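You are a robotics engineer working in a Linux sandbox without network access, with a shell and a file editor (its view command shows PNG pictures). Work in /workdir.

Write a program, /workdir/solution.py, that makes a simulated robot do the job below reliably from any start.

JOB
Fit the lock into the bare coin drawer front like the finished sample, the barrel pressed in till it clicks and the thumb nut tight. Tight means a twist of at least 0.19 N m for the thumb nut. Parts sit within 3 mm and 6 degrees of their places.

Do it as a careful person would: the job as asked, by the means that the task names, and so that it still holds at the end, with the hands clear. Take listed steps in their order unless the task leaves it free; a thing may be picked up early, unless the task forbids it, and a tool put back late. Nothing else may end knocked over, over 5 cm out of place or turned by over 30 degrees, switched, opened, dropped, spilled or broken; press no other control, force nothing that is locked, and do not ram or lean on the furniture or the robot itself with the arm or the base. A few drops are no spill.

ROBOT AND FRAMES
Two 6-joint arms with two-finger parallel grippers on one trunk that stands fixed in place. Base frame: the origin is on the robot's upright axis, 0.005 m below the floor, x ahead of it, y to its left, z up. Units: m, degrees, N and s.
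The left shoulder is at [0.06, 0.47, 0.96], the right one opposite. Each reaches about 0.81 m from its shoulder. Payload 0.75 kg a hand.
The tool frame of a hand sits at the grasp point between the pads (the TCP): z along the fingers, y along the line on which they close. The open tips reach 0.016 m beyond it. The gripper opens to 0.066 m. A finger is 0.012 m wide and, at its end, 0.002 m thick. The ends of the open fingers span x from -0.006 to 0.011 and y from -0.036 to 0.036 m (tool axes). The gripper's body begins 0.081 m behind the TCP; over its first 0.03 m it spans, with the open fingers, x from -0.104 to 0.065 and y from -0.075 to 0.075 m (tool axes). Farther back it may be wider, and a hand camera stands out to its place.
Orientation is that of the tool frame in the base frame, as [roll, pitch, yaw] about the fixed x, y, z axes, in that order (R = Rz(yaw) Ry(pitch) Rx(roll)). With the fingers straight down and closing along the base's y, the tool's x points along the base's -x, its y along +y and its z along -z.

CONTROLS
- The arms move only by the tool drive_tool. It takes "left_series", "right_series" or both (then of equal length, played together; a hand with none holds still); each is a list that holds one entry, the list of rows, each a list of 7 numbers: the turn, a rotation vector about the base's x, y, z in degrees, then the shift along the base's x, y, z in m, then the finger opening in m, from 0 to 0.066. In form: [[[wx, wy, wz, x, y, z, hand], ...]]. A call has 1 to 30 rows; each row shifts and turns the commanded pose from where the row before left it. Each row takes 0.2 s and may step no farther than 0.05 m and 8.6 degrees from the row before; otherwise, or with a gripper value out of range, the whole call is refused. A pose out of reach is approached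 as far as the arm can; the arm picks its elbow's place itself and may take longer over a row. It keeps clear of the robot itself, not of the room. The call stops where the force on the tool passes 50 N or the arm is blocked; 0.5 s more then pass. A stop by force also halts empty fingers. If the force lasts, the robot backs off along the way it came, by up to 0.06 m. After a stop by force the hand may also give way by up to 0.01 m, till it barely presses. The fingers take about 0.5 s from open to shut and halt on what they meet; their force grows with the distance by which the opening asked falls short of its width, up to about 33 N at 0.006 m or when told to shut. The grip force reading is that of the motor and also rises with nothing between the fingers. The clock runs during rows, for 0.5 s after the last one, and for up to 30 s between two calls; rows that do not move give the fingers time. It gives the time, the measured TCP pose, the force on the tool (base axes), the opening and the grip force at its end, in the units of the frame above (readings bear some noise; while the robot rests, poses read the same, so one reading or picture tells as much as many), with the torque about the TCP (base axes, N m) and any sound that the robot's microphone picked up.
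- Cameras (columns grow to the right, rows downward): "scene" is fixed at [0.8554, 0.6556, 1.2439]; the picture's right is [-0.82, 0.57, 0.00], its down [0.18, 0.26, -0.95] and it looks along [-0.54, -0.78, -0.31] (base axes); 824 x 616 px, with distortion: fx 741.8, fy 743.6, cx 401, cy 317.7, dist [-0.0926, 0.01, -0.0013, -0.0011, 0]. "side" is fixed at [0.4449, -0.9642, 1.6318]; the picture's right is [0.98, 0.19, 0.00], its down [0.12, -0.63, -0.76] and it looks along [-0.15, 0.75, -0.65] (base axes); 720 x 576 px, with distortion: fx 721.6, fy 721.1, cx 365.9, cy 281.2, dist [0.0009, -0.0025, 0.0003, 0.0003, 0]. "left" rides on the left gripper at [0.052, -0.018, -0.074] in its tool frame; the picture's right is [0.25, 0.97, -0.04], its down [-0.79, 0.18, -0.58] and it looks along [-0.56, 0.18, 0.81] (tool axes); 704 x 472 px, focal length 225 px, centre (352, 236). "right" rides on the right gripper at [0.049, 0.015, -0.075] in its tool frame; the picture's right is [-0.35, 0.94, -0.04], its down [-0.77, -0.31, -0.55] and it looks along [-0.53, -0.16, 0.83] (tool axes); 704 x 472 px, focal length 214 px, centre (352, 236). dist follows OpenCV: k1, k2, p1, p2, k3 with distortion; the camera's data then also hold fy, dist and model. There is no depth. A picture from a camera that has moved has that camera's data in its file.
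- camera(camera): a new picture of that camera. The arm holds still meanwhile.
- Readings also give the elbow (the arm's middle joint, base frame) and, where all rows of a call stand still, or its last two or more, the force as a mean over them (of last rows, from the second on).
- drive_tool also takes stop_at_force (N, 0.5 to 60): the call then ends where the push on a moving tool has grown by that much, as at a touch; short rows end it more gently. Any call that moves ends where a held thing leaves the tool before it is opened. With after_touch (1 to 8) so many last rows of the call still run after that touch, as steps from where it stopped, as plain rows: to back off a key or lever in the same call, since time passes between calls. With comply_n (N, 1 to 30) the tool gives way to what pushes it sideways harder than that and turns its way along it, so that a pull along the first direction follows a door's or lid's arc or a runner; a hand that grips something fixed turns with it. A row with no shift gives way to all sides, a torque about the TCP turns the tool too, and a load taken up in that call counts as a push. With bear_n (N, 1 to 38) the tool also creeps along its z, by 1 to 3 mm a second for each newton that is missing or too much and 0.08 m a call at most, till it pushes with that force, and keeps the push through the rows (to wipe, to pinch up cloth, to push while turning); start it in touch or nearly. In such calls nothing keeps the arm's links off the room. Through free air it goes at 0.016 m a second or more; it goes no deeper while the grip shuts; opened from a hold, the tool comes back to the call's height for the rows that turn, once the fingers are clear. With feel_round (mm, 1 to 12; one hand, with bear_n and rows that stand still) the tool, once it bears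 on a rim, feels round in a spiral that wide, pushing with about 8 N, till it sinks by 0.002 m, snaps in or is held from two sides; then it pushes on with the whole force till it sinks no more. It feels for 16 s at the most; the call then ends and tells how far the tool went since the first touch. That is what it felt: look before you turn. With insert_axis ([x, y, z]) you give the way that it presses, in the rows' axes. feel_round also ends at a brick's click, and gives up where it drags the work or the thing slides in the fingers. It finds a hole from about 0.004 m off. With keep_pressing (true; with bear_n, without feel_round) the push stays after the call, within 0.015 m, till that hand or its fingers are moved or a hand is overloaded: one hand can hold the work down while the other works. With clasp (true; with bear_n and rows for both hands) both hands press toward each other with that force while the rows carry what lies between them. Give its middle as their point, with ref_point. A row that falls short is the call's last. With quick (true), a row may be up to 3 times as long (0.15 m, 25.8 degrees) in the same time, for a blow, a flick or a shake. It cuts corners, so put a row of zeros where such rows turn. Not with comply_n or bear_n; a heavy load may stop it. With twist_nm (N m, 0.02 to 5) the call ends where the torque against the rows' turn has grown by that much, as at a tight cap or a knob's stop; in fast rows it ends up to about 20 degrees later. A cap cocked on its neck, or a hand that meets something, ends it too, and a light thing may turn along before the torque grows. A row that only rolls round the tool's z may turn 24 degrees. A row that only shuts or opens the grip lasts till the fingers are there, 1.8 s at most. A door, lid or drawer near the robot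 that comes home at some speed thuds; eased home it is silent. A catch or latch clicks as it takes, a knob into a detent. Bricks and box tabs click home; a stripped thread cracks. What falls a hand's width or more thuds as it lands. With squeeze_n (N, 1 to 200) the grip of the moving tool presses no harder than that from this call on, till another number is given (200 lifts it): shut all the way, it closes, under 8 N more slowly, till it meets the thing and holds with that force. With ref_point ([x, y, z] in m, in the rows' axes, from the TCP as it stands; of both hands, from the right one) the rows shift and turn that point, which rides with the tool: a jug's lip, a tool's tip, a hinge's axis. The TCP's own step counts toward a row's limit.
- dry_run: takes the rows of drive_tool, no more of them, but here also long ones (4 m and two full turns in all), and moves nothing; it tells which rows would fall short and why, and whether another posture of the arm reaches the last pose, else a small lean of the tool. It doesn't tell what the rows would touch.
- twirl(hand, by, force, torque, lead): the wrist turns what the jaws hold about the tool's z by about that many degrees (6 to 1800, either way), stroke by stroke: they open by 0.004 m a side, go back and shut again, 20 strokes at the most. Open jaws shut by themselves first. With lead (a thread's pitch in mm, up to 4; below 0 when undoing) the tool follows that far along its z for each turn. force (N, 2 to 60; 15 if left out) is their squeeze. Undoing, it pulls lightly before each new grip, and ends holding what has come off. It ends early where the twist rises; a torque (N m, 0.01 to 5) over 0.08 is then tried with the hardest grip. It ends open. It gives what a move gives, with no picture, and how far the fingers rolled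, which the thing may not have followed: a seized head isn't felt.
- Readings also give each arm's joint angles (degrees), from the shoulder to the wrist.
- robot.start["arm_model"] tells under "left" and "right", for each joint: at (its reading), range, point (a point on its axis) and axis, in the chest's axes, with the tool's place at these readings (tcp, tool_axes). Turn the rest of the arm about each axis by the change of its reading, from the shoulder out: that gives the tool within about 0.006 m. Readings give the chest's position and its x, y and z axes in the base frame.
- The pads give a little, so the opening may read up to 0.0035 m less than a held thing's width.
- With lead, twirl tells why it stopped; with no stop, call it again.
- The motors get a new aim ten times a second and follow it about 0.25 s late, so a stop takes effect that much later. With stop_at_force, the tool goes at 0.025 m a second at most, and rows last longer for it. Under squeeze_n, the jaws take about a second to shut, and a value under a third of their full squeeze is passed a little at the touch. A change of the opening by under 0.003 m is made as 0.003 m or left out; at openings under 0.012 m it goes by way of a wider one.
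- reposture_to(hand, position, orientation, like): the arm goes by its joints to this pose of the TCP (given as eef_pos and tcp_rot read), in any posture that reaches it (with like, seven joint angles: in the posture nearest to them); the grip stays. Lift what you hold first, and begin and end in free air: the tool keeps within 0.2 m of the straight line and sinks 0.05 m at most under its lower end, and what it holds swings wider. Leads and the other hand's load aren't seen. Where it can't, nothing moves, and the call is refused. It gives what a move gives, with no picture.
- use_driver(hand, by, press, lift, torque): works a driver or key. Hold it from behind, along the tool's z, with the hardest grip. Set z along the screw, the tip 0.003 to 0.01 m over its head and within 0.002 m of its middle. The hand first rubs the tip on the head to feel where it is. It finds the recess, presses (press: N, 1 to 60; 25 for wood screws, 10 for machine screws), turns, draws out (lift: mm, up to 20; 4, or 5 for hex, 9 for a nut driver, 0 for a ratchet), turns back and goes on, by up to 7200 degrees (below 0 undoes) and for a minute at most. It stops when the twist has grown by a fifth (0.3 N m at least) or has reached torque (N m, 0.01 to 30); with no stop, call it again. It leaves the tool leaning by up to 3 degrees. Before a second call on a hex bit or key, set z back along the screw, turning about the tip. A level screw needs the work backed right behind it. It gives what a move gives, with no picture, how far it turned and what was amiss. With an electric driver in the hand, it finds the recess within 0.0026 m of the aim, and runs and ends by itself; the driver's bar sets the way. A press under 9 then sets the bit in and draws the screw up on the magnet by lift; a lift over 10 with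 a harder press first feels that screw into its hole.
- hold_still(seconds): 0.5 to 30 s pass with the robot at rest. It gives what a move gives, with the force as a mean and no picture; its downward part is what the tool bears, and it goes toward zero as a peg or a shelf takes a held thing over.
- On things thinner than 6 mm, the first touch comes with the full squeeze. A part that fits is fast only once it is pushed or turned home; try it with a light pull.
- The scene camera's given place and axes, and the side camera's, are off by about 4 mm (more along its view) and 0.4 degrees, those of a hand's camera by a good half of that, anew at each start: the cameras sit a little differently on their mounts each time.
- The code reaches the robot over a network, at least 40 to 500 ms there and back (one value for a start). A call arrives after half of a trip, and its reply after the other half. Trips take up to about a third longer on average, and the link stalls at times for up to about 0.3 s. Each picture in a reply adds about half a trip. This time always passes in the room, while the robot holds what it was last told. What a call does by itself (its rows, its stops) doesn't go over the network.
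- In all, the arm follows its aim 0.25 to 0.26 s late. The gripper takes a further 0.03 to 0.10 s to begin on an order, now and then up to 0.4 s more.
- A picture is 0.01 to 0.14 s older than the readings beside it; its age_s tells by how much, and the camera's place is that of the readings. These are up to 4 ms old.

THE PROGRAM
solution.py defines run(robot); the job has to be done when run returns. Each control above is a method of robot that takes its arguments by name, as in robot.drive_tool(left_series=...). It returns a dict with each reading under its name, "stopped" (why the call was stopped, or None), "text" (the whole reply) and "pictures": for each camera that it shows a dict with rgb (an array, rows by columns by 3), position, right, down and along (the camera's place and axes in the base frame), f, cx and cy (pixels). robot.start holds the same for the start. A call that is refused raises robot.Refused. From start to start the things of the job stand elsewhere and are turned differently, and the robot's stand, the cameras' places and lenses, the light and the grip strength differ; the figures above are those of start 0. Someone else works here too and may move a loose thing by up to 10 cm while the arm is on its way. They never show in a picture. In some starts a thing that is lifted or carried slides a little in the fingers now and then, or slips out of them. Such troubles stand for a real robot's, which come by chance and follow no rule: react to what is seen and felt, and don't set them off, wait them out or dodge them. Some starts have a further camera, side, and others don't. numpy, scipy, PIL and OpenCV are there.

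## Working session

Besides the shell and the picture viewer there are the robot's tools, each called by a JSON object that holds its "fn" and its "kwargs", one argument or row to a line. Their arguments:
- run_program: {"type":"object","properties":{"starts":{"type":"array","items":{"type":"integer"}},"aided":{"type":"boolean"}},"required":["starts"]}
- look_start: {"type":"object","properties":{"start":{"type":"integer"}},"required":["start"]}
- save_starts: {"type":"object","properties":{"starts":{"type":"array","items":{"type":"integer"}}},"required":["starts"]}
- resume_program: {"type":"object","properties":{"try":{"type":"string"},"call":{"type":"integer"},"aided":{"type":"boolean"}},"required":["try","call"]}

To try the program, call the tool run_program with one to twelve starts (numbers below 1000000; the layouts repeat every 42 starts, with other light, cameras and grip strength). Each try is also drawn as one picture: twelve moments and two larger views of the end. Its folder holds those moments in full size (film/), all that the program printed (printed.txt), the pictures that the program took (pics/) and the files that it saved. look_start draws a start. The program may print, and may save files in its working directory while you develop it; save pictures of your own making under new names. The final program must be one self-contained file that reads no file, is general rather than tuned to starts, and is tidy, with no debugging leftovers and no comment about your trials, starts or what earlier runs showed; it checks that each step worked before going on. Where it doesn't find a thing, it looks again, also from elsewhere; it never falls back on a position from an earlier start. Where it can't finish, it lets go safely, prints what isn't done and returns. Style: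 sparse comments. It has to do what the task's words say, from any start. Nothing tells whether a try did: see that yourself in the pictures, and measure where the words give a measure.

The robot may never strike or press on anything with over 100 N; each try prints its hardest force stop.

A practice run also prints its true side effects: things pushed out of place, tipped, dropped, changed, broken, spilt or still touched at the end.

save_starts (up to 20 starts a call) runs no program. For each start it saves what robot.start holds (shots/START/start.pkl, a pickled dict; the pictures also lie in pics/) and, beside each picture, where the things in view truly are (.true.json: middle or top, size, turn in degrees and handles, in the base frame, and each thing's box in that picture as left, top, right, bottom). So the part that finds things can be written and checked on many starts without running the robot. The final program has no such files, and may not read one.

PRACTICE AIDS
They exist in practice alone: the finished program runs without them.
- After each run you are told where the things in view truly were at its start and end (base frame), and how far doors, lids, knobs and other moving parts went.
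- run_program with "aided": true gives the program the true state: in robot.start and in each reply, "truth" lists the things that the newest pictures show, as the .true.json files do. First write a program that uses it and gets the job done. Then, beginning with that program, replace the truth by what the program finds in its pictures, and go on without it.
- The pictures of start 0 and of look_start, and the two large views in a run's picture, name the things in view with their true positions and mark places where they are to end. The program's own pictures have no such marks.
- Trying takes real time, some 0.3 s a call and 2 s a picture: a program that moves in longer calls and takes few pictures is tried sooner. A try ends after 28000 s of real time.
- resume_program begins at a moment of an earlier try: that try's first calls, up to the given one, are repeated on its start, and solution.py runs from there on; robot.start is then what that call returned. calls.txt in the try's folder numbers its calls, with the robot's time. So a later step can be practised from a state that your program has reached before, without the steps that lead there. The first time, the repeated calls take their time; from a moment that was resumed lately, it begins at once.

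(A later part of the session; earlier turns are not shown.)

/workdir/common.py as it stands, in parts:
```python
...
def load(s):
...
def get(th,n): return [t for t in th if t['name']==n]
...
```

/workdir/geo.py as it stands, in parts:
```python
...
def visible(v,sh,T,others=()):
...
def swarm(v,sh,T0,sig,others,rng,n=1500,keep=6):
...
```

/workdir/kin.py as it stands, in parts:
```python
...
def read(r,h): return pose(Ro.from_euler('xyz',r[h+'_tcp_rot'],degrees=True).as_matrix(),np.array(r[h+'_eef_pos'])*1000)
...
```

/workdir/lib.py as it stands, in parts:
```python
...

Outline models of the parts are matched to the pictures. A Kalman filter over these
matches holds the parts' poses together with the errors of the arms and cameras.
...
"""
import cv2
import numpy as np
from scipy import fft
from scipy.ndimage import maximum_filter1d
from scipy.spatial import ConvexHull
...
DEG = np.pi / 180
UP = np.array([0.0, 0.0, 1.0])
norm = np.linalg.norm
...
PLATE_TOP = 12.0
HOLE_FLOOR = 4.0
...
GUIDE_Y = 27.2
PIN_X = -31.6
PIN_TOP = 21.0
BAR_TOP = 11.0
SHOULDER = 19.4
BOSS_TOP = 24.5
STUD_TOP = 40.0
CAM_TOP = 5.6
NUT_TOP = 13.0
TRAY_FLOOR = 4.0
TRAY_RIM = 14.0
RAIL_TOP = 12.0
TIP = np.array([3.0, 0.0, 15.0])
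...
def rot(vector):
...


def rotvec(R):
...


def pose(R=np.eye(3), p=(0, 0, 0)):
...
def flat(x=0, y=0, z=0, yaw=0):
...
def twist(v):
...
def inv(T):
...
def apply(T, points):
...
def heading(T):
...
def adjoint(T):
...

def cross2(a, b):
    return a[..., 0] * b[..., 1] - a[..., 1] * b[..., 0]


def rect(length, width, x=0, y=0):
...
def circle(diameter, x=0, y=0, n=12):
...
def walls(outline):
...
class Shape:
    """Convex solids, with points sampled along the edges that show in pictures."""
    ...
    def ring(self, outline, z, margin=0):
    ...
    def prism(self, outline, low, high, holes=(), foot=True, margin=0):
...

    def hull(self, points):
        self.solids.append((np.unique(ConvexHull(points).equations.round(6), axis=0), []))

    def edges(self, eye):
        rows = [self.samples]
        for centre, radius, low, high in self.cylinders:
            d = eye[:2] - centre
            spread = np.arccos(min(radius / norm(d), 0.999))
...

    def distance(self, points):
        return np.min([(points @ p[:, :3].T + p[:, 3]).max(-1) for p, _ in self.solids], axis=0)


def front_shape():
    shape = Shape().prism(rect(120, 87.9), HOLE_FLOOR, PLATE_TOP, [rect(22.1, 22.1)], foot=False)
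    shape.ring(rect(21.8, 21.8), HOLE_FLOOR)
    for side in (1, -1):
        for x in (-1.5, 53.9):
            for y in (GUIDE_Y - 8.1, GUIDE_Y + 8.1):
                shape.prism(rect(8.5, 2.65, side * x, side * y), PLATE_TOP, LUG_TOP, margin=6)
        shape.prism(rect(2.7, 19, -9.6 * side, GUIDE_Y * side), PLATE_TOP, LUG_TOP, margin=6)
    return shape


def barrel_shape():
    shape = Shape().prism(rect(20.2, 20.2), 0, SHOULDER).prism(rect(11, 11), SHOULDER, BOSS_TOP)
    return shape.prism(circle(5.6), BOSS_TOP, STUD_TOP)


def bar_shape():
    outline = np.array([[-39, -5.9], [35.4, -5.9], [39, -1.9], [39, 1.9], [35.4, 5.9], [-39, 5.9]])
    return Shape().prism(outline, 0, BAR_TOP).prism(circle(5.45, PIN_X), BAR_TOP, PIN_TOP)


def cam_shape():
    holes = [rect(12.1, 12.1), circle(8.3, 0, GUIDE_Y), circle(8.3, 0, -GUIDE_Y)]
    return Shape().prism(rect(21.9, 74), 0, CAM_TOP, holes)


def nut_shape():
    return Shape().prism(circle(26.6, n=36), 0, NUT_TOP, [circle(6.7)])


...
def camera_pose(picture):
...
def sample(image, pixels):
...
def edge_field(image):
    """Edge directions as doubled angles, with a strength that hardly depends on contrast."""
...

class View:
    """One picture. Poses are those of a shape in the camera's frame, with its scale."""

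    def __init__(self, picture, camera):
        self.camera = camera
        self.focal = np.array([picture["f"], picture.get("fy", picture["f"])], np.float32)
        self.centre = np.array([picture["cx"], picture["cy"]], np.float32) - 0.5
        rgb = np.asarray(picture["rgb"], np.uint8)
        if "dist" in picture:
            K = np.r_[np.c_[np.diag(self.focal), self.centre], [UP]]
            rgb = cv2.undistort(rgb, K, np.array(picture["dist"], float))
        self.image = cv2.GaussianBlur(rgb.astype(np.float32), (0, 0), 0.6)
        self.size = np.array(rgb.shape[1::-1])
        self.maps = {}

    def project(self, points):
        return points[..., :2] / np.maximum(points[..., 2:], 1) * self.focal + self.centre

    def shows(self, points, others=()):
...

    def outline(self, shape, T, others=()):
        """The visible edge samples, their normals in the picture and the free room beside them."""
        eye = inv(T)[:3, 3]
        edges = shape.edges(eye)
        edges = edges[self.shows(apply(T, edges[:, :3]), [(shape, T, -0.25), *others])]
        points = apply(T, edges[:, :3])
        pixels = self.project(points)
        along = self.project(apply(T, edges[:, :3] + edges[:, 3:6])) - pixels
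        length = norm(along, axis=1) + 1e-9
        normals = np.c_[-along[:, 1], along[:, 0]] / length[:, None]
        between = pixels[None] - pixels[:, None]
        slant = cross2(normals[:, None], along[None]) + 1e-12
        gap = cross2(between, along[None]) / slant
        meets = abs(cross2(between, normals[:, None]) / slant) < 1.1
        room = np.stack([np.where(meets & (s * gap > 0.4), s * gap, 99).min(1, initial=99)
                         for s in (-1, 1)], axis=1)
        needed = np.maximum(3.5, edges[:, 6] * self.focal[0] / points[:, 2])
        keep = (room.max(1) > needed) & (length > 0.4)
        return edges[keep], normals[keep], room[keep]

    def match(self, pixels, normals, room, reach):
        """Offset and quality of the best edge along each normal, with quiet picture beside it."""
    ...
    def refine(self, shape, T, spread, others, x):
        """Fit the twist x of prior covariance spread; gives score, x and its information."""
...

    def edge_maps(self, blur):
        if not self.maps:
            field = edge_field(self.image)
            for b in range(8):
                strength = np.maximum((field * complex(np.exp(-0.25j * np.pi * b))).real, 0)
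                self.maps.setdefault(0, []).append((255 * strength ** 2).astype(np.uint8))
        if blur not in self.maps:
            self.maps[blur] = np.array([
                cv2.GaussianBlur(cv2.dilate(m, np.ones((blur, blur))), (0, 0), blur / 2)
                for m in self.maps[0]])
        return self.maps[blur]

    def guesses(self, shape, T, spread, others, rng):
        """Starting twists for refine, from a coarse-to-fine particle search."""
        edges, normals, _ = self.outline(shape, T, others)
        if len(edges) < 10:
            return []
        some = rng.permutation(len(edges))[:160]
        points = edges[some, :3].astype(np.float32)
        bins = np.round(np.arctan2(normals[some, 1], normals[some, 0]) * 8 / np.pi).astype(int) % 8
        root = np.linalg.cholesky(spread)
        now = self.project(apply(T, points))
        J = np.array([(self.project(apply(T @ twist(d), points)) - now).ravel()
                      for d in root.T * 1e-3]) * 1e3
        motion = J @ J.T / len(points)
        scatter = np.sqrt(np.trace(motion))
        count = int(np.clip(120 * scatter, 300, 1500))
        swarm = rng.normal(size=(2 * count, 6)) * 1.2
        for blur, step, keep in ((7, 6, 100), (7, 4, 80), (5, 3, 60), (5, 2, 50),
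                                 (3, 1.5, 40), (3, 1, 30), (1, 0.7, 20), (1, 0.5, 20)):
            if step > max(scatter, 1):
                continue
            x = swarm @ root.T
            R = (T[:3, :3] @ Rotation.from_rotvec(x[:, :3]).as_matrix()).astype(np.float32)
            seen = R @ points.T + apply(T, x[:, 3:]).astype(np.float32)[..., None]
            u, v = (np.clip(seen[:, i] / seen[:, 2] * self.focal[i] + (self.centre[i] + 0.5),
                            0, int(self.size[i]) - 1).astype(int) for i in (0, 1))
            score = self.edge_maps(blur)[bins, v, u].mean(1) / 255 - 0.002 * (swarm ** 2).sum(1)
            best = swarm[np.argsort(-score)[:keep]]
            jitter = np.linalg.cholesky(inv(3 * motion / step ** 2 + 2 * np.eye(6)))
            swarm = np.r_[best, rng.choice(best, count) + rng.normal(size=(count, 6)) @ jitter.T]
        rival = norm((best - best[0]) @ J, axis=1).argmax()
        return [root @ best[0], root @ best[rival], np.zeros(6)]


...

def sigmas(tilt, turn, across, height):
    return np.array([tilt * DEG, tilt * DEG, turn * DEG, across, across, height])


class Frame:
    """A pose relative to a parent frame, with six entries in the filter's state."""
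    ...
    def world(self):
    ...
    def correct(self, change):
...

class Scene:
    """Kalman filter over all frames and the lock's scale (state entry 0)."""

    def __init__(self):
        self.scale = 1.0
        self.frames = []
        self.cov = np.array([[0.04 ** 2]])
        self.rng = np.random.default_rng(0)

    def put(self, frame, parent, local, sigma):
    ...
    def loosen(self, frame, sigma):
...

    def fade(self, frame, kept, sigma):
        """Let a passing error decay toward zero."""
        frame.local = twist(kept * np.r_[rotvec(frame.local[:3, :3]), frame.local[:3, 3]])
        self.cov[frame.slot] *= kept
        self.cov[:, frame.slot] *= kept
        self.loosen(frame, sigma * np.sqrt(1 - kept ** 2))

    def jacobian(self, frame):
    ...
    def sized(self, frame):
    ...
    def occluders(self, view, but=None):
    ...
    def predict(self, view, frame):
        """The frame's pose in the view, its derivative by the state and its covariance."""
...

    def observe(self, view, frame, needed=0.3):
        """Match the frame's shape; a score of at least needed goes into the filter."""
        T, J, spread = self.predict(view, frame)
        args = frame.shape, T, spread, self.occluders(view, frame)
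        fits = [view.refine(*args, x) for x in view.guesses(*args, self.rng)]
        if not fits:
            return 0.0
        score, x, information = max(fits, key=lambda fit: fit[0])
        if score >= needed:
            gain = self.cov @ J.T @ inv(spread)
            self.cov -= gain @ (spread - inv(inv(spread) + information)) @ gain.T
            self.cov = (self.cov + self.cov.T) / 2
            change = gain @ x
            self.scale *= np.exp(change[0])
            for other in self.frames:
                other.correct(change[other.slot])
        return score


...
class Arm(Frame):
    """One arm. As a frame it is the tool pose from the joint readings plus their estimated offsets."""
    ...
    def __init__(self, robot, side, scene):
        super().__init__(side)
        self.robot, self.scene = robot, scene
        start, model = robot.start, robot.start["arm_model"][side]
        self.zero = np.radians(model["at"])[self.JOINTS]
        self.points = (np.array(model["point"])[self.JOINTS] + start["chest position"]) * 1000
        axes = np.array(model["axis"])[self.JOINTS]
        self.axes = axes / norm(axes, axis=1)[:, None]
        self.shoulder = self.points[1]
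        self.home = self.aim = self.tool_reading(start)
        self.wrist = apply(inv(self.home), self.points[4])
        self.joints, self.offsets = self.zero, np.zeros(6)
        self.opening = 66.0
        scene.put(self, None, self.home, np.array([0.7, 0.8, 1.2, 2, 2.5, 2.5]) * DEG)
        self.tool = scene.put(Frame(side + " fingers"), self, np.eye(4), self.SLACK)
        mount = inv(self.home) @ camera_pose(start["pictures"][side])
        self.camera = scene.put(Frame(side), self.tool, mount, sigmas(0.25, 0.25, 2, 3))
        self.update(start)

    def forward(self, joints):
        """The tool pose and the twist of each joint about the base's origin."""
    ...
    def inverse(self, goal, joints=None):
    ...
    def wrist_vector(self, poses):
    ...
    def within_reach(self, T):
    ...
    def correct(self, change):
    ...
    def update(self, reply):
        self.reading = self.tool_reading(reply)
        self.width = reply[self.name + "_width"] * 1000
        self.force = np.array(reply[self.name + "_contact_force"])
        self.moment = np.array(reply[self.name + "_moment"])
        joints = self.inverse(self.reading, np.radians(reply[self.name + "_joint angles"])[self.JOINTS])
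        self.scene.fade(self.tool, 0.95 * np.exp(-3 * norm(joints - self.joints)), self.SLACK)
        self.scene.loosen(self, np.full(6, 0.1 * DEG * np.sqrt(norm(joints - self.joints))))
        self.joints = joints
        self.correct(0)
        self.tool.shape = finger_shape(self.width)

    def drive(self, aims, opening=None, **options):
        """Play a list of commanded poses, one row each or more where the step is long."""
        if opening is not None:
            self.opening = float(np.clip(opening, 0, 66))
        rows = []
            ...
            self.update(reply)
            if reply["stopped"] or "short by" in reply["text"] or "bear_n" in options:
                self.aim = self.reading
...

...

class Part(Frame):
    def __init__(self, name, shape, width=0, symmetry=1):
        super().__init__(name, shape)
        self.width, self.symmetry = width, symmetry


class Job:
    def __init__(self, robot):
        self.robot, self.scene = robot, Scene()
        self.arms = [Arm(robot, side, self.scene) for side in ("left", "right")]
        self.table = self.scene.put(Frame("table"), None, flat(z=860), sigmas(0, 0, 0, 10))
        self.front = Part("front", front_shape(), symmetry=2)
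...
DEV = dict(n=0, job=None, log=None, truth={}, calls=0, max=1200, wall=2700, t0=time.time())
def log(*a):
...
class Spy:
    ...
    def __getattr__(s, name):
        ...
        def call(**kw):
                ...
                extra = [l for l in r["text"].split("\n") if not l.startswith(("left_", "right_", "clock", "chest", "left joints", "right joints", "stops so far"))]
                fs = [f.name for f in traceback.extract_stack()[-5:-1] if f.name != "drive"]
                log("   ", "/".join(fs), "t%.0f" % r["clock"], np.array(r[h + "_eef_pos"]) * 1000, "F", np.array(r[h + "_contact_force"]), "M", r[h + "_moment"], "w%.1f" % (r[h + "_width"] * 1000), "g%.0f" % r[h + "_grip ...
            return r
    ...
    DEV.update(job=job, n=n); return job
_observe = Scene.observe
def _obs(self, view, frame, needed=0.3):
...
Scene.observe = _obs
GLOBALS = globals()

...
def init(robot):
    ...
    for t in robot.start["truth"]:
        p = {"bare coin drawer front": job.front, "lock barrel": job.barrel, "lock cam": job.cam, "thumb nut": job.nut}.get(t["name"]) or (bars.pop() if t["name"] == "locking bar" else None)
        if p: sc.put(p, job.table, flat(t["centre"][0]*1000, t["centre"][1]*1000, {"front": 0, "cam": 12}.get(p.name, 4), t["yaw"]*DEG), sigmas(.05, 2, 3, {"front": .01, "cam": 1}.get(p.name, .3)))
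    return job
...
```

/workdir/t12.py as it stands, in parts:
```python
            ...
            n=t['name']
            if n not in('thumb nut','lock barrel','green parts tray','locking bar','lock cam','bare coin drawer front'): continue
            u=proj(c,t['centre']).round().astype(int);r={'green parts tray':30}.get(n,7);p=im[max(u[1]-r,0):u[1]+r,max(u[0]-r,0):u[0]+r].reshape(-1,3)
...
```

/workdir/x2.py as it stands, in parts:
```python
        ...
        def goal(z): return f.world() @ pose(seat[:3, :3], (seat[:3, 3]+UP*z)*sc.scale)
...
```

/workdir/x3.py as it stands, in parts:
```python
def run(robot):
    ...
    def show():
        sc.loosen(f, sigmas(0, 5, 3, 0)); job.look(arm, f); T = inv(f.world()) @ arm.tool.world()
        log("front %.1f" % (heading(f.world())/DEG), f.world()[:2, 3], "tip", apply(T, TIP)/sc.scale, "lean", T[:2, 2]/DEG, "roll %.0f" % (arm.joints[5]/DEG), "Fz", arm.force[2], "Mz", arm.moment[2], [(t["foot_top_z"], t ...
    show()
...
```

```bash
cd /workdir && cat > ed.py <<'E'
def sub(f,a,b,n=1):
    p='/workdir/src/'+f;s=open(p).read();assert s.count(a)>=1 and (n==0 or s.count(a)==n),(f,a[:60],s.count(a));open(p,'w').write(s.replace(a,b))
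def between(f,a,b,new):
    p='/workdir/src/'+f;s=open(p).read();assert s.count(a)==1,(a,s.count(a));i=s.index(a);j=s.index(b,i+1) if b else len(s);open(p,'w').write(s[:i]+new+s[j:])
E
python - <<'E'
from ed import *
sub('a_geo.py','from scipy import fft\n','')
sub('a_geo.py','"""\nimport cv2','"""\nfrom collections import namedtuple\n\nimport cv2')
sub('a_geo.py','def cross2(a, b):','''def ramp(value, low, high):
    return np.clip((value - low) / (high - low), 0, 1)


def grid(centre, radius, step):
    line = np.arange(-(radius // step), radius // step + 1) * step
    return np.array([(centre[0] + x, centre[1] + y, 0) for x in line for y in line])


def cross2(a, b):''')
sub('a_geo.py','''    def hull(self, points):
        self.solids.append((np.unique(ConvexHull(points).equations.round(6), axis=0), []))
''','''    def hull(self, points):
        self.solids.append((np.unique(ConvexHull(points).equations.round(5), axis=0), []))
        return self

    def taper(self, foot, top, low, high):
        return self.ring(top, high).hull([(*p, low) for p in foot] + [(*p, high) for p in top])
''')
between('a_geo.py','    def distance(self','def front_shape','''    def gaps(self, points):
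        """For each solid, about how near the nearest of the points (last but one axis) comes."""
        return np.array([(points @ p[:, :3].T + p[:, 3]).max(-1).min(-1) for p, _ in self.solids])


''')
between('a_geo.py','def barrel_shape','def cam_shape','''def barrel_shape():
    boss, stud = rect(11.2, 11.2), circle(5.8)
    shape = Shape().prism(rect(20.2, 20.2), 0, SHOULDER)
    shape.prism(boss, SHOULDER, 22).taper(boss, rect(8.4, 8.4), 22, BOSS_TOP)
    return shape.prism(stud, BOSS_TOP, 38).taper(stud, circle(3.8), 38, STUD_TOP)


def bar_shape():
    outline = np.array([[-39, -6], [35.4, -6], [39, -1.9], [39, 1.9], [35.4, 6], [-39, 6]])
    pin = circle(6, PIN_X)
    shape = Shape().prism(outline, 0, BAR_TOP).prism(pin, BAR_TOP, 17)
    return shape.taper(pin, circle(3, PIN_X), 17, PIN_TOP)


''')
sub('a_geo.py','circle(26.6, n=36), 0, NUT_TOP','circle(26.2, n=36), 2, NUT_TOP')
sub('a_geo.py','NUT_TOP = 13.0','NUT_TOP = 14.0')
between('a_geo.py','def cam_shape','def nut_shape','''def cam_shape():
    holes = [rect(12.1, 12.1), circle(8.3, GUIDE_Y), circle(8.3, -GUIDE_Y)]
    return Shape().prism(rect(74, 21.9), 0, CAM_TOP, holes)


''')
between('b_vision.py','    def outline(self','        between = ','''    def visible(self, shape, T, others=()):
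        edges = shape.edges(inv(T)[:3, 3])
        edges = edges[self.shows(apply(T, edges[:, :3]), [(shape, T, -0.25), *others])]
        points = apply(T, edges[:, :3])
        along = self.project(apply(T, edges[:, :3] + edges[:, 3:6])) - self.project(points)
        return edges, points, along

    def outline(self, shape, T, others=()):
        """The usable edge samples, their normals in the picture and the free room beside them."""
        edges, points, along = self.visible(shape, T, others)
        pixels = self.project(points)
        length = norm(along, axis=1) + 1e-9
        normals = np.c_[-along[:, 1], along[:, 0]] / length[:, None]
''')
sub('b_vision.py','''        bins = np.round(np.arctan2(normals[some, 1], normals[some, 0]) * 8 / np.pi).astype(int) % 8
''','''        bins = direction_bins(normals[some])
''')
between('b_vision.py','            seen = R @ points.T','            best = swarm[','''            seen = points @ R.transpose(0, 2, 1) + apply(T, x[:, None, 3:]).astype(np.float32)
            score = self.support(seen, bins, blur) - 0.002 * (swarm ** 2).sum(1)
''')
sub('b_vision.py','class View:','''def direction_bins(vectors):
    return np.round(np.arctan2(vectors[:, 1], vectors[:, 0]) * 8 / np.pi).astype(int) % 8


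class View:''')
between('b_vision.py','    def edge_maps(self','    def guesses','''    def support(self, points, bins, blur):
        """Mean strength of edges that run the right way near the points, less those across them."""
        if not self.maps:
            field = edge_field(self.image)
            turned = ((field * complex(np.exp(-0.25j * np.pi * b))).real for b in range(8))
            self.maps[0] = [(127 * np.maximum(m, 0) ** 2).astype(np.uint8) for m in turned]
        if blur not in self.maps:
            maps = np.array([cv2.GaussianBlur(cv2.dilate(m, np.ones((blur, blur))), (0, 0), blur / 2)
                             for m in self.maps[0]], np.int8)
            maps[:, [0, -1]] = maps[:, :, [0, -1]] = 0
            self.maps[blur] = maps - np.roll(maps, 4, 0) // 2
        u, v = (np.clip(points[..., i] / points[..., 2] * self.focal[i] + (self.centre[i] + 0.5),
                        0, int(self.size[i]) - 1).astype(int) for i in (0, 1))
        return self.maps[blur][bins, v, u].mean(-1) / 127

    def colour(self, name, points):
        """How well the picture has the named colour at the points, from 0 to 1."""
        rgb = sample(self.image, self.project(np.atleast_2d(points.T).T.reshape(len(points), -1, 3)))
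        r, g, b = np.moveaxis(np.log(rgb + 15), -1, 0).reshape(3, *points.shape[:-1])
        red, yellow, light = r - g - self.cast[0], g - b - self.cast[1], g - self.cast[2]
        if name == "red":
            return ramp(red, 0.35, 0.55) * ramp(red - yellow, -0.1, 0.1)
        if name == "brass":
            return ramp(yellow, 0.3, 0.5) * ramp(red - yellow, -0.1, -0.3) * ramp(red, -0.4, -0.2)
        if name == "green":
            return ramp(red, -0.08, -0.2) * ramp(yellow, -0.05, 0.05)
        grey = ramp(np.hypot(red, yellow), 0.33, 0.18)
        return grey * ramp(light, -0.15, -0.4) if name == "dark" else grey

    def scan(self, part, T, shifts):
        """Coarse scores of a part at pose T moved by each of the shifts."""
        edges, points, along = self.visible(part.shape, T)
        plain = np.flatnonzero(edges[:, 6] == 0)
        if len(plain) < 15:
            return np.zeros(len(shifts))
        some = plain[::len(plain) // 80 + 1]
        seen = (points[some] + shifts[:, None]).astype(np.float32)
        fits = self.colour(part.colour, apply(T, part.skin) + shifts[:, None]).mean(1)
        return self.support(seen, (direction_bins(along[some]) + 4) % 8, 5) * (0.3 + 0.7 * fits)

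''')
sub('b_vision.py','self.project(np.atleast_2d(points.T).T.reshape(len(points), -1, 3))','self.project(points.reshape(len(points), -1, 3))')
sub('b_vision.py','''        self.maps = {}
''','''        self.maps = {}
        logs = np.log(self.image[::8, ::8].reshape(-1, 3) + 15)
        r, g, b = np.median(logs[logs.min(1) >= np.percentile(logs.min(1), 85)], axis=0)
        self.cast = np.clip(r - g - 0.02, -0.08, 0.08), np.clip(g - b - 0.09, -0.08, 0.08), g
''')
sub('c_scene.py','def sigmas(','''Fit = namedtuple("Fit", "score twist information jacobian spread", defaults=[None] * 4)
SEEN = 0.32


def sigmas(''')
between('c_scene.py','    def observe(self',None,'''    def match(self, view, frame, jump=np.zeros(6)):
        T, J, spread = self.predict(view, frame)
        spread = spread + np.diag(jump ** 2)
        others = self.occluders(view, frame)
        args = frame.shape, T, spread, others
        fits = [view.refine(*args, x) for x in view.guesses(*args, self.rng)]
        if not fits:
            return Fit(0.0)
        score, x, information = max(fits, key=lambda fit: fit[0])
        if isinstance(frame, Part):
            skin = apply(T @ twist(x), frame.skin)
            shown = view.shows(skin, others)
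            if shown.any():
                score *= ramp(view.colour(frame.colour, skin[shown]).mean(), -0.2, 0.35)
        return Fit(score, x, information, J, spread)

    def observe(self, view, frame, jump=None):
        """Match the frame's shape and update the filter. With jump it may have moved by that much."""
        fit = self.match(view, frame)
        if jump is not None:
            moved = self.match(view, frame, jump)
            if moved.score > max(fit.score + 0.06, SEEN):
                self.loosen(frame, jump * np.repeat([1, self.scale], 3))
                fit = moved
        if fit.score < SEEN:
            return False
        gain = self.cov @ fit.jacobian.T @ inv(fit.spread)
        self.cov -= gain @ (fit.spread - inv(inv(fit.spread) + fit.information)) @ gain.T
        self.cov = (self.cov + self.cov.T) / 2
        change = gain @ fit.twist
        self.scale *= np.exp(change[0])
        for other in self.frames:
            other.correct(change[other.slot])
        return True
''')
sub('c_scene.py','class Scene:','''class Part(Frame):
    """A part with its origin in the middle of its foot and its length along x."""

    def __init__(self, name, shape, colour, size, symmetry):
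        super().__init__(name, shape)
        self.colour, self.size, self.symmetry = colour, np.array(size), symmetry
        self.skin = (grid((0, 0), 1, 1) + UP) * self.size * (0.36, 0.3, 0.9)
        self.turns = [flat(yaw=2 * np.pi * i / symmetry) for i in range(symmetry)]


class Scene:''')
between('dev.py','_observe = Scene.observe','GLOBALS = globals()','''_observe, _match = Scene.observe, Scene.match
def _mat(self, *a):
    f = _match(self, *a); DEV.setdefault("scores", []).append(f.score); return f
def _obs(self, view, frame, jump=None):
    DEV["scores"] = []; a = inv(view.camera.world()) @ frame.world(); s = _observe(self, view, frame, jump)
    d = inv(a) @ inv(view.camera.world()) @ frame.world()
    log("      see", view.camera.name, frame.name, "/".join("%.2f" % x for x in DEV["scores"]), *(["d", rotvec(d[:3, :3]) / DEG, d[:3, 3], "k%.3f" % self.scale] if s else ["--"]))
    return s
Scene.observe, Scene.match = _obs, _mat
def rel(job, p):
    T = inv(job.front.world()) @ p.world(); return np.r_[T[:3, 3]/job.scene.scale, rotvec((flat(yaw=-heading(T))@T)[:3, :3])[:2]/DEG, heading(T)/DEG]
def _wrap(name):
    f = getattr(Job, name, None)
    def g(self, *a, **k):
        t = time.process_time(); ps = [x for x in a if isinstance(x, Part)]; names = [x.name for x in a if isinstance(x, Frame)]
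        if name != "look": log(">>", name, *names)
        r = f(self, *a, **k); p = ps[0] if ps else None
        if name == "look":
            for p in ps:
                if p is not self.front and p.parent and self.front.parent and norm(rel(self, p)[:2]) < 70: log("rel", p.name, rel(self, p))
        else: log("<<", name, *names, r if isinstance(r, (bool, str, np.bool_)) else "", *([p.world()[:3, 3], "%.0f" % (heading(p.world())/DEG)] if p and p.parent else []), *(["rel", rel(self, p)] if p and p.parent is self.front else []), "cpu %.1f" % (time.process_time()-t))
        return r
    if f: setattr(Job, name, g)
for _n in "survey find search pick set_down insert look tighten fit plan stroke draw_near inspect".split(): _wrap(_n)
_Job = Job.__init__
def _init(self, robot):
    _Job(self, robot if isinstance(robot, Spy) else Spy(robot)); DEV["job"] = self
Job.__init__ = _init
''')
sub('dev.py','if f.name != "drive"]','if f.name not in ("drive", "g")][-2:]')
sub('dev.py','''"F", np.array(r[h + "_contact_force"]), "M", r[h + "_moment"],''','''"lag", [a for a in DEV["job"].arms if a.name == h][0].aim[:3, 3] - np.array(r[h + "_eef_pos"]) * 1000, "F", np.array(r[h + "_contact_force"]), "M", r[h + "_moment"][2],''')
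sub('d_arm.py','''        self.force = np.array(reply[self.name + "_contact_force"])
        self.moment = np.array(reply[self.name + "_moment"])
''','''        # Joint friction shows mostly as a force along the arm, so take the part across it.
        out = self.wrist_vector(self.reading)[:2]
        self.load = np.r_[-0.2 * out / norm(out), 1] @ reply[self.name + "_contact_force"]
        self.torque = -self.reading[:3, 2] @ reply[self.name + "_moment"]
        self.sounds += [line for line in reply["text"].splitlines() if line.startswith("heard")]
''')
sub('d_arm.py','        self.opening = 66.0\n','        self.opening, self.sounds, self.parked = 66.0, [], False\n')
sub('d_arm.py','    SLACK =','    TOUCH = 7.0  # N, more than friction explains\n    SLACK =')
between('d_arm.py','            if reply["stopped"] or',None,'''            if reply["stopped"]:
                self.aim = self.reading
                return reply["stopped"]
            if "at its end" in reply["text"]:
                self.aim = pose(self.reading[:3, :3], self.aim[:3, 3])
        return None

    def grip(self, opening):
        self.drive([self.aim] * 2, opening)

    def as_read(self, goal):
        """What the arm reads when its tool is truly at goal."""
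        joints = self.inverse(self.within_reach(goal @ inv(self.tool.local)))
        return self.forward(joints - self.offsets)[0]

    def recall(self, low, high, share=0.0):
        """The command cannot be read back: in free air, pull its record toward the measured pose."""
        lag = self.aim[:3, 3] - self.reading[:3, 3]
        lean = rotvec(self.reading[:3, :3] @ self.aim[:3, :3].T)
        lag = np.r_[lag[:2] * (1 - share), np.clip(lag[2], low, high)]
        self.aim = pose(rot(share * lean) @ self.aim[:3, :3], self.reading[:3, 3] + lag)

    def move(self, goal, opening=None, step=35):
        """A straight move through free air that ends up to about a centimetre too high."""
        self.parked = False
        target = self.as_read(goal)
        for _ in range(3):
            begin = self.aim[:3, 3]
            way = target[:3, 3] - self.reading[:3, 3]
            end = self.within_reach(flat(z=6 if way[2] < -norm(way[:2]) else 13) @ target)
            first, last = self.inverse(self.aim, self.joints), self.inverse(end)
            last[5] = np.clip(last[5], -170 * DEG, 170 * DEG)
            turn = max(abs(last - first).max(), norm(rotvec(end[:3, :3] @ self.aim[:3, :3].T)))
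            n = int(max(norm(way) / step, turn / (7 * DEG))) + 1
            path = [pose(self.forward(first + (last - first) * s)[0][:3, :3],
                         begin + (end[:3, 3] - begin) * s)
                    for s in np.cumsum([0.5] + [1] * (n - 1) + [0.35, 0.15]) / n]
            if self.drive([self.within_reach(T) for T in path], opening):
                return False
            if abs(self.load) > self.TOUCH + 2:
                break
            self.recall(-6, 15, 0.5)
            if self.reading[2, 3] > target[2, 3] - 6:
                break
        return True

    def rise(self, height, opening=None):
        return self.move(flat(z=height) @ self.tool.world(), opening, step=14)

    def nudge(self, shift, turn=np.zeros(3), about=None):
        """A small shift, and turn about a point. The command never strays far sideways."""
        lever = np.zeros(3) if about is None else self.tool.world()[:3, 3] - about
        step = shift + rot(turn) @ lever - lever
        lag = (self.aim - self.reading)[:2, 3]
        step[:2] -= lag * max(1 - 4 / (norm(lag) + 1e-9), 0)
        lean = rotvec(self.aim[:3, :3] @ self.reading[:3, :3].T)
        turn = turn - lean * max(1 - 1.5 * DEG / (norm(lean) + 1e-9), 0)
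        n = int(norm(step) / 5) + 1
        return self.drive([pose(rot(turn * s) @ self.aim[:3, :3], self.aim[:3, 3] + step * s)
                           for s in np.arange(1, n + 1) / n])

    def relax(self):
        self.drive([flat(z=1) @ self.reading] * 2)

    def guide(self, frame, point, goal, height, tolerance, steps=12):
        """Steer a point of the tool or its load over the goal and down to a height above it.

        Ends early at a touch. Gives the point's offset from the goal.
        """
        for step in range(steps + 1):
            here = apply(frame.world(), point)
            offset = here - apply(goal, point)
            turn = rotvec(goal[:3, :3] @ frame.world()[:3, :3].T)
            miss, drop = norm(offset[:2]), offset[2] - height
            aligned = miss < tolerance and norm(turn) < 2 * DEG * tolerance
            if step == steps or (step and self.load > self.TOUCH) or (aligned and drop < 1):
                return offset
            if drop > 11:
                drop -= 8
            else:
                drop = np.clip(drop, 1.5, 3) if drop >= 1 and miss < 2 * tolerance + 0.5 else 0
            self.nudge(np.r_[-offset[:2] * (0.7 if miss < 4 else 0.9), -drop], 0.8 * turn, here)
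            if apply(frame.world(), point)[2] < here[2] - 2 and 0 < self.load < 4.5:
                self.recall(-4, 4)

    def tip(self):
        return apply(self.tool.world(), TIP)

    def effort(self, poses):
        """How awkward it is to work at these tool poses; 1000 or more is impossible."""
        reach = norm(self.wrist_vector(poses) + 20 * UP, axis=-1)
        tilt = np.arccos(np.clip(-poses[..., 2, 2], -1, 1))
        roll = abs(self.roll(poses))
        return ((tilt / (18 * DEG)) ** 2 + 3 * ramp(reach, 565, self.REACH) ** 2
                + 0.1 * roll + 3 * ramp(roll, 145 * DEG, 162 * DEG) ** 2
                + 1000 * ((reach > self.REACH) | (roll > 162 * DEG)))
''')
E
cat > src/e_job.py <<'E'


# ---------------------------------------------------------------- the job

PAD = np.array([1.5, 0.0, 10.0])
TILTS = np.array([-36, -30, -24, -18, -12, -6, 0, 7, 14, 20]) * DEG  # below 0 lowers the camera
SLID = sigmas(0, 6, 6, 0)
SLIPPED = sigmas(6, 3, 3, 3)


class GiveUp(Exception):
    pass


def hand_pose(point, yaw, tilt=0.0):
    R = rot(UP * yaw) @ np.diag([-1.0, 1, -1]) @ rot((0, tilt, 0))
    return pose(R, point - R @ PAD)


def hand_points(opening):
    """Points on the fingers, the gripper's body and its camera, in the tool frame."""
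    finger = [(x, side * (opening / 2 + y), TIP[2] - up) for up in (0, 8, 18, 30, 42)
              for x in (-5 - 0.3 * up, 2, 9 + 0.2 * up) for y in (0.1 * up, 3 + 0.44 * up)
              for side in (1, -1)]
    body = [(x, y, -81) for x in (-104, 65) for y in range(-75, 76, 15)]
    camera = [(x, y, z) for x, z in ((72, -60), (88, -85)) for y in range(-40, 41, 16)]
    return np.array(finger + body + camera)


class Job:
    def __init__(self, robot):
        self.robot = robot
        self.scene = scene = Scene()
        self.arms = [Arm(robot, side, scene) for side in ("left", "right")]
        pictures = robot.start["pictures"]
        self.cameras = [scene.put(Frame(name), None, camera_pose(pictures[name]), sigmas(0.4, 0.4, 4, 7))
                        for name in ("side", "scene") if name in pictures]
        self.table = scene.put(Frame("table"), None, flat(z=860), sigmas(0, 0, 0, 10))
        self.tray = Frame("tray")
        self.front = Part("front", front_shape(), "grey", (126, 94, PLATE_TOP), 2)
        self.barrel = Part("barrel", barrel_shape(), "brass", (20.2, 20.2, SHOULDER), 4)
        self.bars = [Part("bar", bar_shape(), "grey", (78, 12, BAR_TOP), 1) for _ in range(2)]
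        self.cam = Part("cam", cam_shape(), "dark", (74, 21.9, CAM_TOP), 2)
        self.nut = Part("nut", nut_shape(), "red", (26, 26, NUT_TOP), 16)
        self.parts = [self.barrel, *self.bars, self.cam, self.nut]
        self.fitted, self.tight = [], False
        self.tray_outline = None

    # ------------------------------------------------------------ looking

    def view(self, camera):
        return View(self.robot.camera(camera=camera.name)["pictures"][camera.name], camera)

    def look(self, arm, *parts):
        """Take a hand picture and tell for each part whether it is about where it was expected."""
        self.latest = view = self.view(arm.camera)
        if np.trace(self.scene.cov[arm.camera.slot, arm.camera.slot]) > 0.4:
            self.scene.observe(view, arm.tool)
        return [self.scene.observe(view, part, SLID if part.parent is self.table else SLIPPED)
                for part in parts]

    def in_tray(self, points):
        """How far the points lie inside the tray's outline."""
        if self.tray_outline is None:
            return np.full(np.shape(points)[:-1], -999.0)
        planes = walls(self.tray_outline)
        return -(np.asarray(points)[..., :2] @ planes[:, :2].T + planes[:, 3]).max(-1)

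    def find_tray(self, views):
        x, y = np.meshgrid(np.arange(150, 800, 2.0), np.arange(-750, 750, 2.0))
        best = -1
        for view in views:
            back = inv(view.camera.world()) @ self.table.world()

            def top_view(colour, z):
                points = apply(back, np.dstack([x, y, np.full_like(x, z)]))
                return view.colour(colour, points) * view.shows(points.reshape(-1, 3)).reshape(x.shape)

            def patches(z):
                mask = cv2.morphologyEx((top_view("green", z) > 0.5).astype(np.uint8),
                                        cv2.MORPH_CLOSE, np.ones((5, 5)))
                mask = cv2.morphologyEx(mask, cv2.MORPH_OPEN, np.ones((5, 5)))
                found = cv2.findContours(mask, cv2.RETR_EXTERNAL, cv2.CHAIN_APPROX_SIMPLE)[0]
                return [cv2.fillConvexPoly(0 * mask, cv2.convexHull(c), 1)
                        for c in found if cv2.contourArea(c) > 2000]
            contents = top_view("red", 14), top_view("brass", 14)
            for mask in (foot & rim for foot in patches(2) for rim in patches(TRAY_RIM)):
                if mask.sum() < 3000:
                    continue
                box = cv2.minAreaRect(np.c_[x[mask > 0], y[mask > 0]].astype(np.float32))
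                width, length = sorted(box[1])
                score = (sum(min((c * mask).sum() / 50, 1) for c in contents)
                         + 3 * (4 * mask.sum() / width / length - 1) - 2 * abs(length / width - 1.42)
                         - abs(length - 245) / 100)
                if score > best:
                    best = score
                    self.tray_outline = apply(flat(*box[0], yaw=box[2] * DEG),
                                              np.c_[rect(*box[1]), np.zeros(4)])[:, :2]
        return best > -1

    def candidates(self, view, part, centre, radius):
        """The likeliest poses of a part that stands on the table or in the tray."""
        back = inv(view.camera.world()) @ self.table.world()
        others = self.scene.occluders(view, part)
        step = 4 if part is self.front else 3
        turn = min(0.3, 3.2 * step / part.size[0])
        yaws = np.linspace(0, 2 * np.pi / part.symmetry, max(int(2 * np.pi / part.symmetry / turn), 1), False)
        found = []
        for tile in grid(centre, radius + 12 * step, 25 * step):
            spots = grid(tile, 12 * step, step)
            spots = spots[norm(spots[:, :2] - centre[:2], axis=1) < radius]
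            inside = self.in_tray(spots)
            if part is self.front:
                spots = spots[inside < -25]
            else:
                spots[:, 2] = (inside > 0) * (RAIL_TOP if part is self.cam else TRAY_FLOOR)
                spots = spots[view.shows(apply(back, spots + part.size[2] * UP), others)]
            spots = spots[view.shows(apply(back, spots))]
            if len(spots):
                core = part.skin * (part.size[1] / part.size[0], 1, 1)
                spots = spots[view.colour(part.colour, apply(back, spots[:, None] + core)).mean(1) > 0.3]
            for yaw in yaws if len(spots) else ():
                T = back @ flat(*spots.mean(0), yaw) @ np.diag([self.scene.scale] * 3 + [1])
                scores = view.scan(part, T, (spots - spots.mean(0)) @ back[:3, :3].T)
                found.append((scores.max(), flat(*spots[scores.argmax()], yaw)))
        kept = []
        for _, T in sorted(found, key=lambda item: -item[0]):
            near = [K for K in kept if norm(K[:2, 3] - T[:2, 3]) < 8]
            if len(kept) < 6 and all(part.symmetry == 1 and K[:3, 0] @ T[:3, 0] < 0 for K in near):
                kept.append(T)
        return kept

    def find(self, views, part, centre, radius, needed=0.38):
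        """Search the pictures for a part; if it is found, the filter takes it up anew."""
        scene = self.scene
        sigma = sigmas(0.05, 4, 4, {self.front: 0.01, self.cam: 4}.get(part, 0.5))
        was, cov = (part.parent, part.local), scene.cov.copy()
        best = needed, None, None
        for view in views:
            for T in self.candidates(view, part, centre, radius):
                scene.put(part, self.table, T, sigma)
                scene.tie(view, part)
                score = scene.match(view, part).score
                if score > best[0]:
                    best = score, view, T
        if best[1] is not None:
            scene.put(part, self.table, best[2], sigma)
            scene.tie(best[1], part)
            if any([scene.observe(view, part) for view in sorted(views, key=lambda v: v is not best[1])]):
                return True
        part.parent, part.local = was
        scene.cov[:len(cov), :len(cov)] = cov
        return False

    def overlook(self, point, height=130):
        """Hold a hand's camera over a point."""
        arm = min(self.arms, key=lambda a: norm(point[:2] - a.shoulder[:2]))
        out = point[:2] - arm.shoulder[:2]
        above = np.r_[point[:2], self.table.local[2, 3] + height]
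        poses = np.array([hand_pose(above, np.arctan2(out[1], out[0]), tilt) for tilt in TILTS[TILTS <= 0]])
        self.travel(arm, poses[np.minimum(arm.effort(flat(z=-60) @ poses), 1000).argmin()])
        return arm

    def search(self, part, arm=None):
        """Look for a part that is not where it was: close by, from the fixed cameras, then all round."""
        if part.parent:
            centre = part.world()[:3, 3]
        elif part is self.front or self.tray_outline is None:
            centre = self.ahead()
        else:
            centre = np.r_[self.tray_outline.mean(0), 0]
        if arm and self.find([self.latest], part, centre, 130):
            return
        if arm:
            self.travel(arm, flat(z=self.table.local[2, 3] + 160 - arm.tip()[2]) @ arm.tool.world())
            if self.find([self.view(arm.camera)], part, centre, 150):
                return
        if self.find([self.view(camera) for camera in self.cameras], part, centre, 150, 0.42):
            return
        for shift in ((0, 0), (70, 0), (-70, 0), (0, 130), (0, -130), (90, 130), (90, -130)):
            point = centre + (*shift, 0)
            if self.find([self.view(self.overlook(point).camera)], part, point, 150, 0.35):
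                return
        raise GiveUp(f"the {part.name} was not found")

    def ahead(self):
        return np.mean([arm.shoulder for arm in self.arms], axis=0) + (400, 0, 0)

    def survey(self):
        pictures = self.robot.start["pictures"]
        for arm in self.arms:
            self.scene.observe(View(pictures[arm.name], arm.camera), arm.tool)
        views = [View(pictures[camera.name], camera) for camera in self.cameras]
        self.find_tray(views)
        if not self.find(views, self.front, self.ahead(), 300, SEEN):
            self.search(self.front)
        self.visit(self.front)
        self.look(self.overlook(self.front.world()[:3, 3], 65), self.front)
        if not self.find_tray(views):
            for y in (-200, -400, 0, 200):
                if self.find_tray([self.view(self.overlook(self.ahead() + (0, y, 0), 220).camera)]):
                    break
            else:
                raise GiveUp("the parts tray was not found")
        middle = np.r_[self.tray_outline.mean(0), 0]
        for shift in ((20, 0), (0, 70), (0, -70), (70, 0)):
            missing = [part for part in (self.nut, self.barrel, self.cam, *self.bars) if not part.parent]
            if missing:
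                self.look(self.overlook(middle + (*shift, 0)))
                for part in missing:
                    self.find([self.latest], part, middle, 130)

    def visit(self, part):
        """Look at a part from close above, wherever it has got to."""
        for _ in range(4):
            arm = self.overlook(part.world()[:3, 3])
            if self.look(arm, part)[0]:
                return arm
            self.search(part, arm)
        raise GiveUp(f"the {part.name} could not be made out")

    # ------------------------------------------------------------ planning

    def seats(self, part):
        """The poses that the part may end in."""
        if part in self.bars:
            places = [turn @ flat(0.2 - PIN_X, GUIDE_Y, PLATE_TOP) for turn in self.front.turns]
            places = [T for T in places
                      if all(T[1, 3] * bar.local[1, 3] < 0 for bar in self.bars if bar in self.fitted)]
        elif part is self.barrel:
            places = [flat(z=HOLE_FLOOR)]
        else:
            x, y = np.clip(apply(self.barrel.local, SHOULDER * UP)[:2] / 2, -0.5, 0.5)
            places = [flat(x, y, HOLE_FLOOR + SHOULDER, np.pi / 2) if part is self.cam
                      else flat(x, y, THREAD_START)]
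        return np.array([self.front.world() @ pose(T[:3, :3], T[:3, 3] * self.scene.scale) @ turn
                         for T in places for turn in part.turns])

    def grasps(self, part):
        """Tool poses in the part's frame, and a cost for each."""
        height = TIP[2] - PAD[2] + {self.barrel: 10, self.cam: -0.5}.get(part, 1)
        sides = max(part.symmetry, 2)
        options = [(slide, i * 2 * np.pi / sides, tilt) for i in range(sides) for tilt in TILTS
                   for slide in ((0, -10, 7) if part in self.bars else (0,))]
        return (np.array([hand_pose((slide, 0, height), yaw, tilt) for slide, yaw, tilt in options]),
                np.array([abs(option[0]) / 10 for option in options]))

    def crowding(self, points, but, room=6):
        """A cost for sets of points that come near other things or the tray's rim."""
        gaps = [p.shape.gaps(apply(inv(self.scene.sized(p)), points))
                for p in (self.front, *self.parts) if p.parent and p is not but]
        above = points[..., 2] - self.table.local[2, 3] - TRAY_RIM
        gaps.append(np.maximum(abs(self.in_tray(points) - 3) - 6, above).min(-1)[None])
        return 20 * (ramp(np.concatenate(gaps), room, -4) ** 2).sum(0)

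    def awkwardness(self, arm, poses, part, spare):
        points = hand_points(part.size[1] * self.scene.scale + spare)
        cost = arm.effort(poses)
        some = poses[cost < 1000]
        cost[cost < 1000] += self.crowding(points @ some[:, :3, :3].transpose(0, 2, 1) + some[:, None, :3, 3], part)
        return cost

    def spots(self, part):
        """Free poses in the tray and on the table between it and the front."""
        corners = apply(self.scene.sized(self.front), np.c_[rect(*self.front.size[:2]), np.zeros(4)])
        corners = np.r_[corners[:, :2], self.tray_outline]
        bounds = ConvexHull(corners).equations
        points = grid(corners.mean(0), 300, 12)
        points = points[(points[:, :2] @ bounds[:, :2].T + bounds[:, 2]).max(1) < -15]
        points[:, 2] = self.table.local[2, 3] + TRAY_FLOOR * (self.in_tray(points) > 0)
        yaws = np.arange(0, 2 * np.pi / part.symmetry - 0.01, np.pi / 8)
        poses = (np.array([flat(*p) for p in points])[:, None] @ [flat(yaw=a) for a in yaws]).reshape(-1, 4, 4)
        foot = np.array([(x, y, 0) for x in np.linspace(-0.5, 0.5, 7) for y in (-0.5, 0.5)]) * part.size + 5 * UP
        return poses[self.crowding(foot @ poses[:, :3, :3].transpose(0, 2, 1) + poses[:, None, :3, 3], part, 9) == 0]

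    def plan(self, part, doubt=0.0, holder=None):
        """Choose the arm, the grasp and where to put the part: its seat, or a spot for a new grasp."""
        grasps, costs = self.grasps(part)
        seats = self.seats(part)
        costs = costs + doubt * self.scene.rng.random(len(costs))
        seated = {arm: costs + 2 * self.awkwardness(arm, seats[:, None] @ grasps, part, 2).min(0)
                  for arm in self.arms}
        floor = min(cost.min() for cost in seated.values())
        if holder:
            firsts = {holder: (inv(part.local)[None], np.zeros(1))}
            cost = 2 * self.awkwardness(holder, seats @ inv(part.local), part, 2)
            best = cost.min() - floor - 3, holder, None, None
        else:
            firsts = {arm: (grasps, self.awkwardness(arm, part.world() @ grasps, part, 12) + costs)
                      for arm in self.arms}
            total = np.array([firsts[arm][1] + seated[arm] - floor for arm in self.arms])
            a, g = np.unravel_index(total.argmin(), total.shape)
            best = total[a, g], self.arms[a], grasps[g], None
        spots = self.spots(part) if best[0] > HANDOVER else []
        for arm, (held, picking) in firsts.items():
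            some = np.argsort(picking)[:24]
            held, picking = held[some], picking[some] + HANDOVER
            if not len(spots) or picking[0] > best[0]:
                continue
            for other in self.arms:
                some = np.flatnonzero(seated[other] < floor + 30)
                if not len(some):
                    continue
                taken, seating = grasps[some], seated[other][some] - floor
                bound = ((arm.effort(spots[:, None] @ held) + picking).min(1)
                         + (other.effort(spots[:, None] @ taken) + seating).min(1))
                order = np.argsort(bound)
                for i in np.r_[order[:30], order[30:400:8]]:
                    if bound[i] > best[0] - 0.2:
                        break
                    giving = self.awkwardness(arm, spots[i] @ held, part, 8) + picking
                    cost = giving.min() + (self.awkwardness(other, spots[i] @ taken, part, 12) + seating).min()
                    if cost < best[0]:
                        best = cost, arm, held[giving.argmin()], spots[i]
        if best[0] >= 900 or floor >= 1000:
            raise GiveUp(f"no arm can bring the {part.name} to its place")
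        return best[1:]

    # ------------------------------------------------------------ handling

    def clear(self, arm):
        low = self.table.local[2, 3] + 68 - arm.tip()[2]
        return arm.rise(low + 6) if low > 0 else True

    def park(self, arm):
        if not arm.parked:
            self.clear(arm)
            x, y, _ = arm.shoulder
            arm.move(hand_pose((x + 230, y * 0.8, self.table.local[2, 3] + 200), -np.sign(y) * 0.5), step=45)
            arm.parked = True

    def travel(self, arm, goal, opening=None):
        for other in self.arms:
            if other is not arm:
                self.park(other)
        return self.clear(arm) and arm.move(goal, opening)

    def holds(self, arm, part):
        return arm.width > 0.7 * part.size[1] * self.scene.scale - 2

    def reach_for(self, arm, part, grasp):
        """From close above, put the open fingers round a part and shut them."""
        base = [self.front] if part.parent is self.front else []
        arm.guide(arm.tool, PAD, part.world() @ grasp, part.size[2] + 6, 1.5)
        if not self.look(arm, *base, part)[0]:
            return False
        offset = arm.guide(arm.tool, PAD, part.world() @ grasp, 0, 1.0)
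        if offset[2] > min(5, 0.55 * part.size[2]) or offset[2] < -6 or norm(offset[:2]) > 3:
            return False
        arm.grip(0)
        return self.holds(arm, part) and arm.width < part.size[1] * self.scene.scale + 1

    def pick(self, arm, part, grasp):
        opening = part.size[1] * self.scene.scale + 12
        base = [self.front] if part.parent is self.front else []
        planned = part.world()
        self.travel(arm, flat(z=70) @ planned @ grasp, 60)
        if not self.look(arm, *base, part)[-1]:
            self.search(part, arm)
            return False
        if part in self.bars and not base:
            self.check_direction(part)
        if abs(part.world() - planned)[:2, :2].max() > 0.3 and part is not self.nut:
            return False
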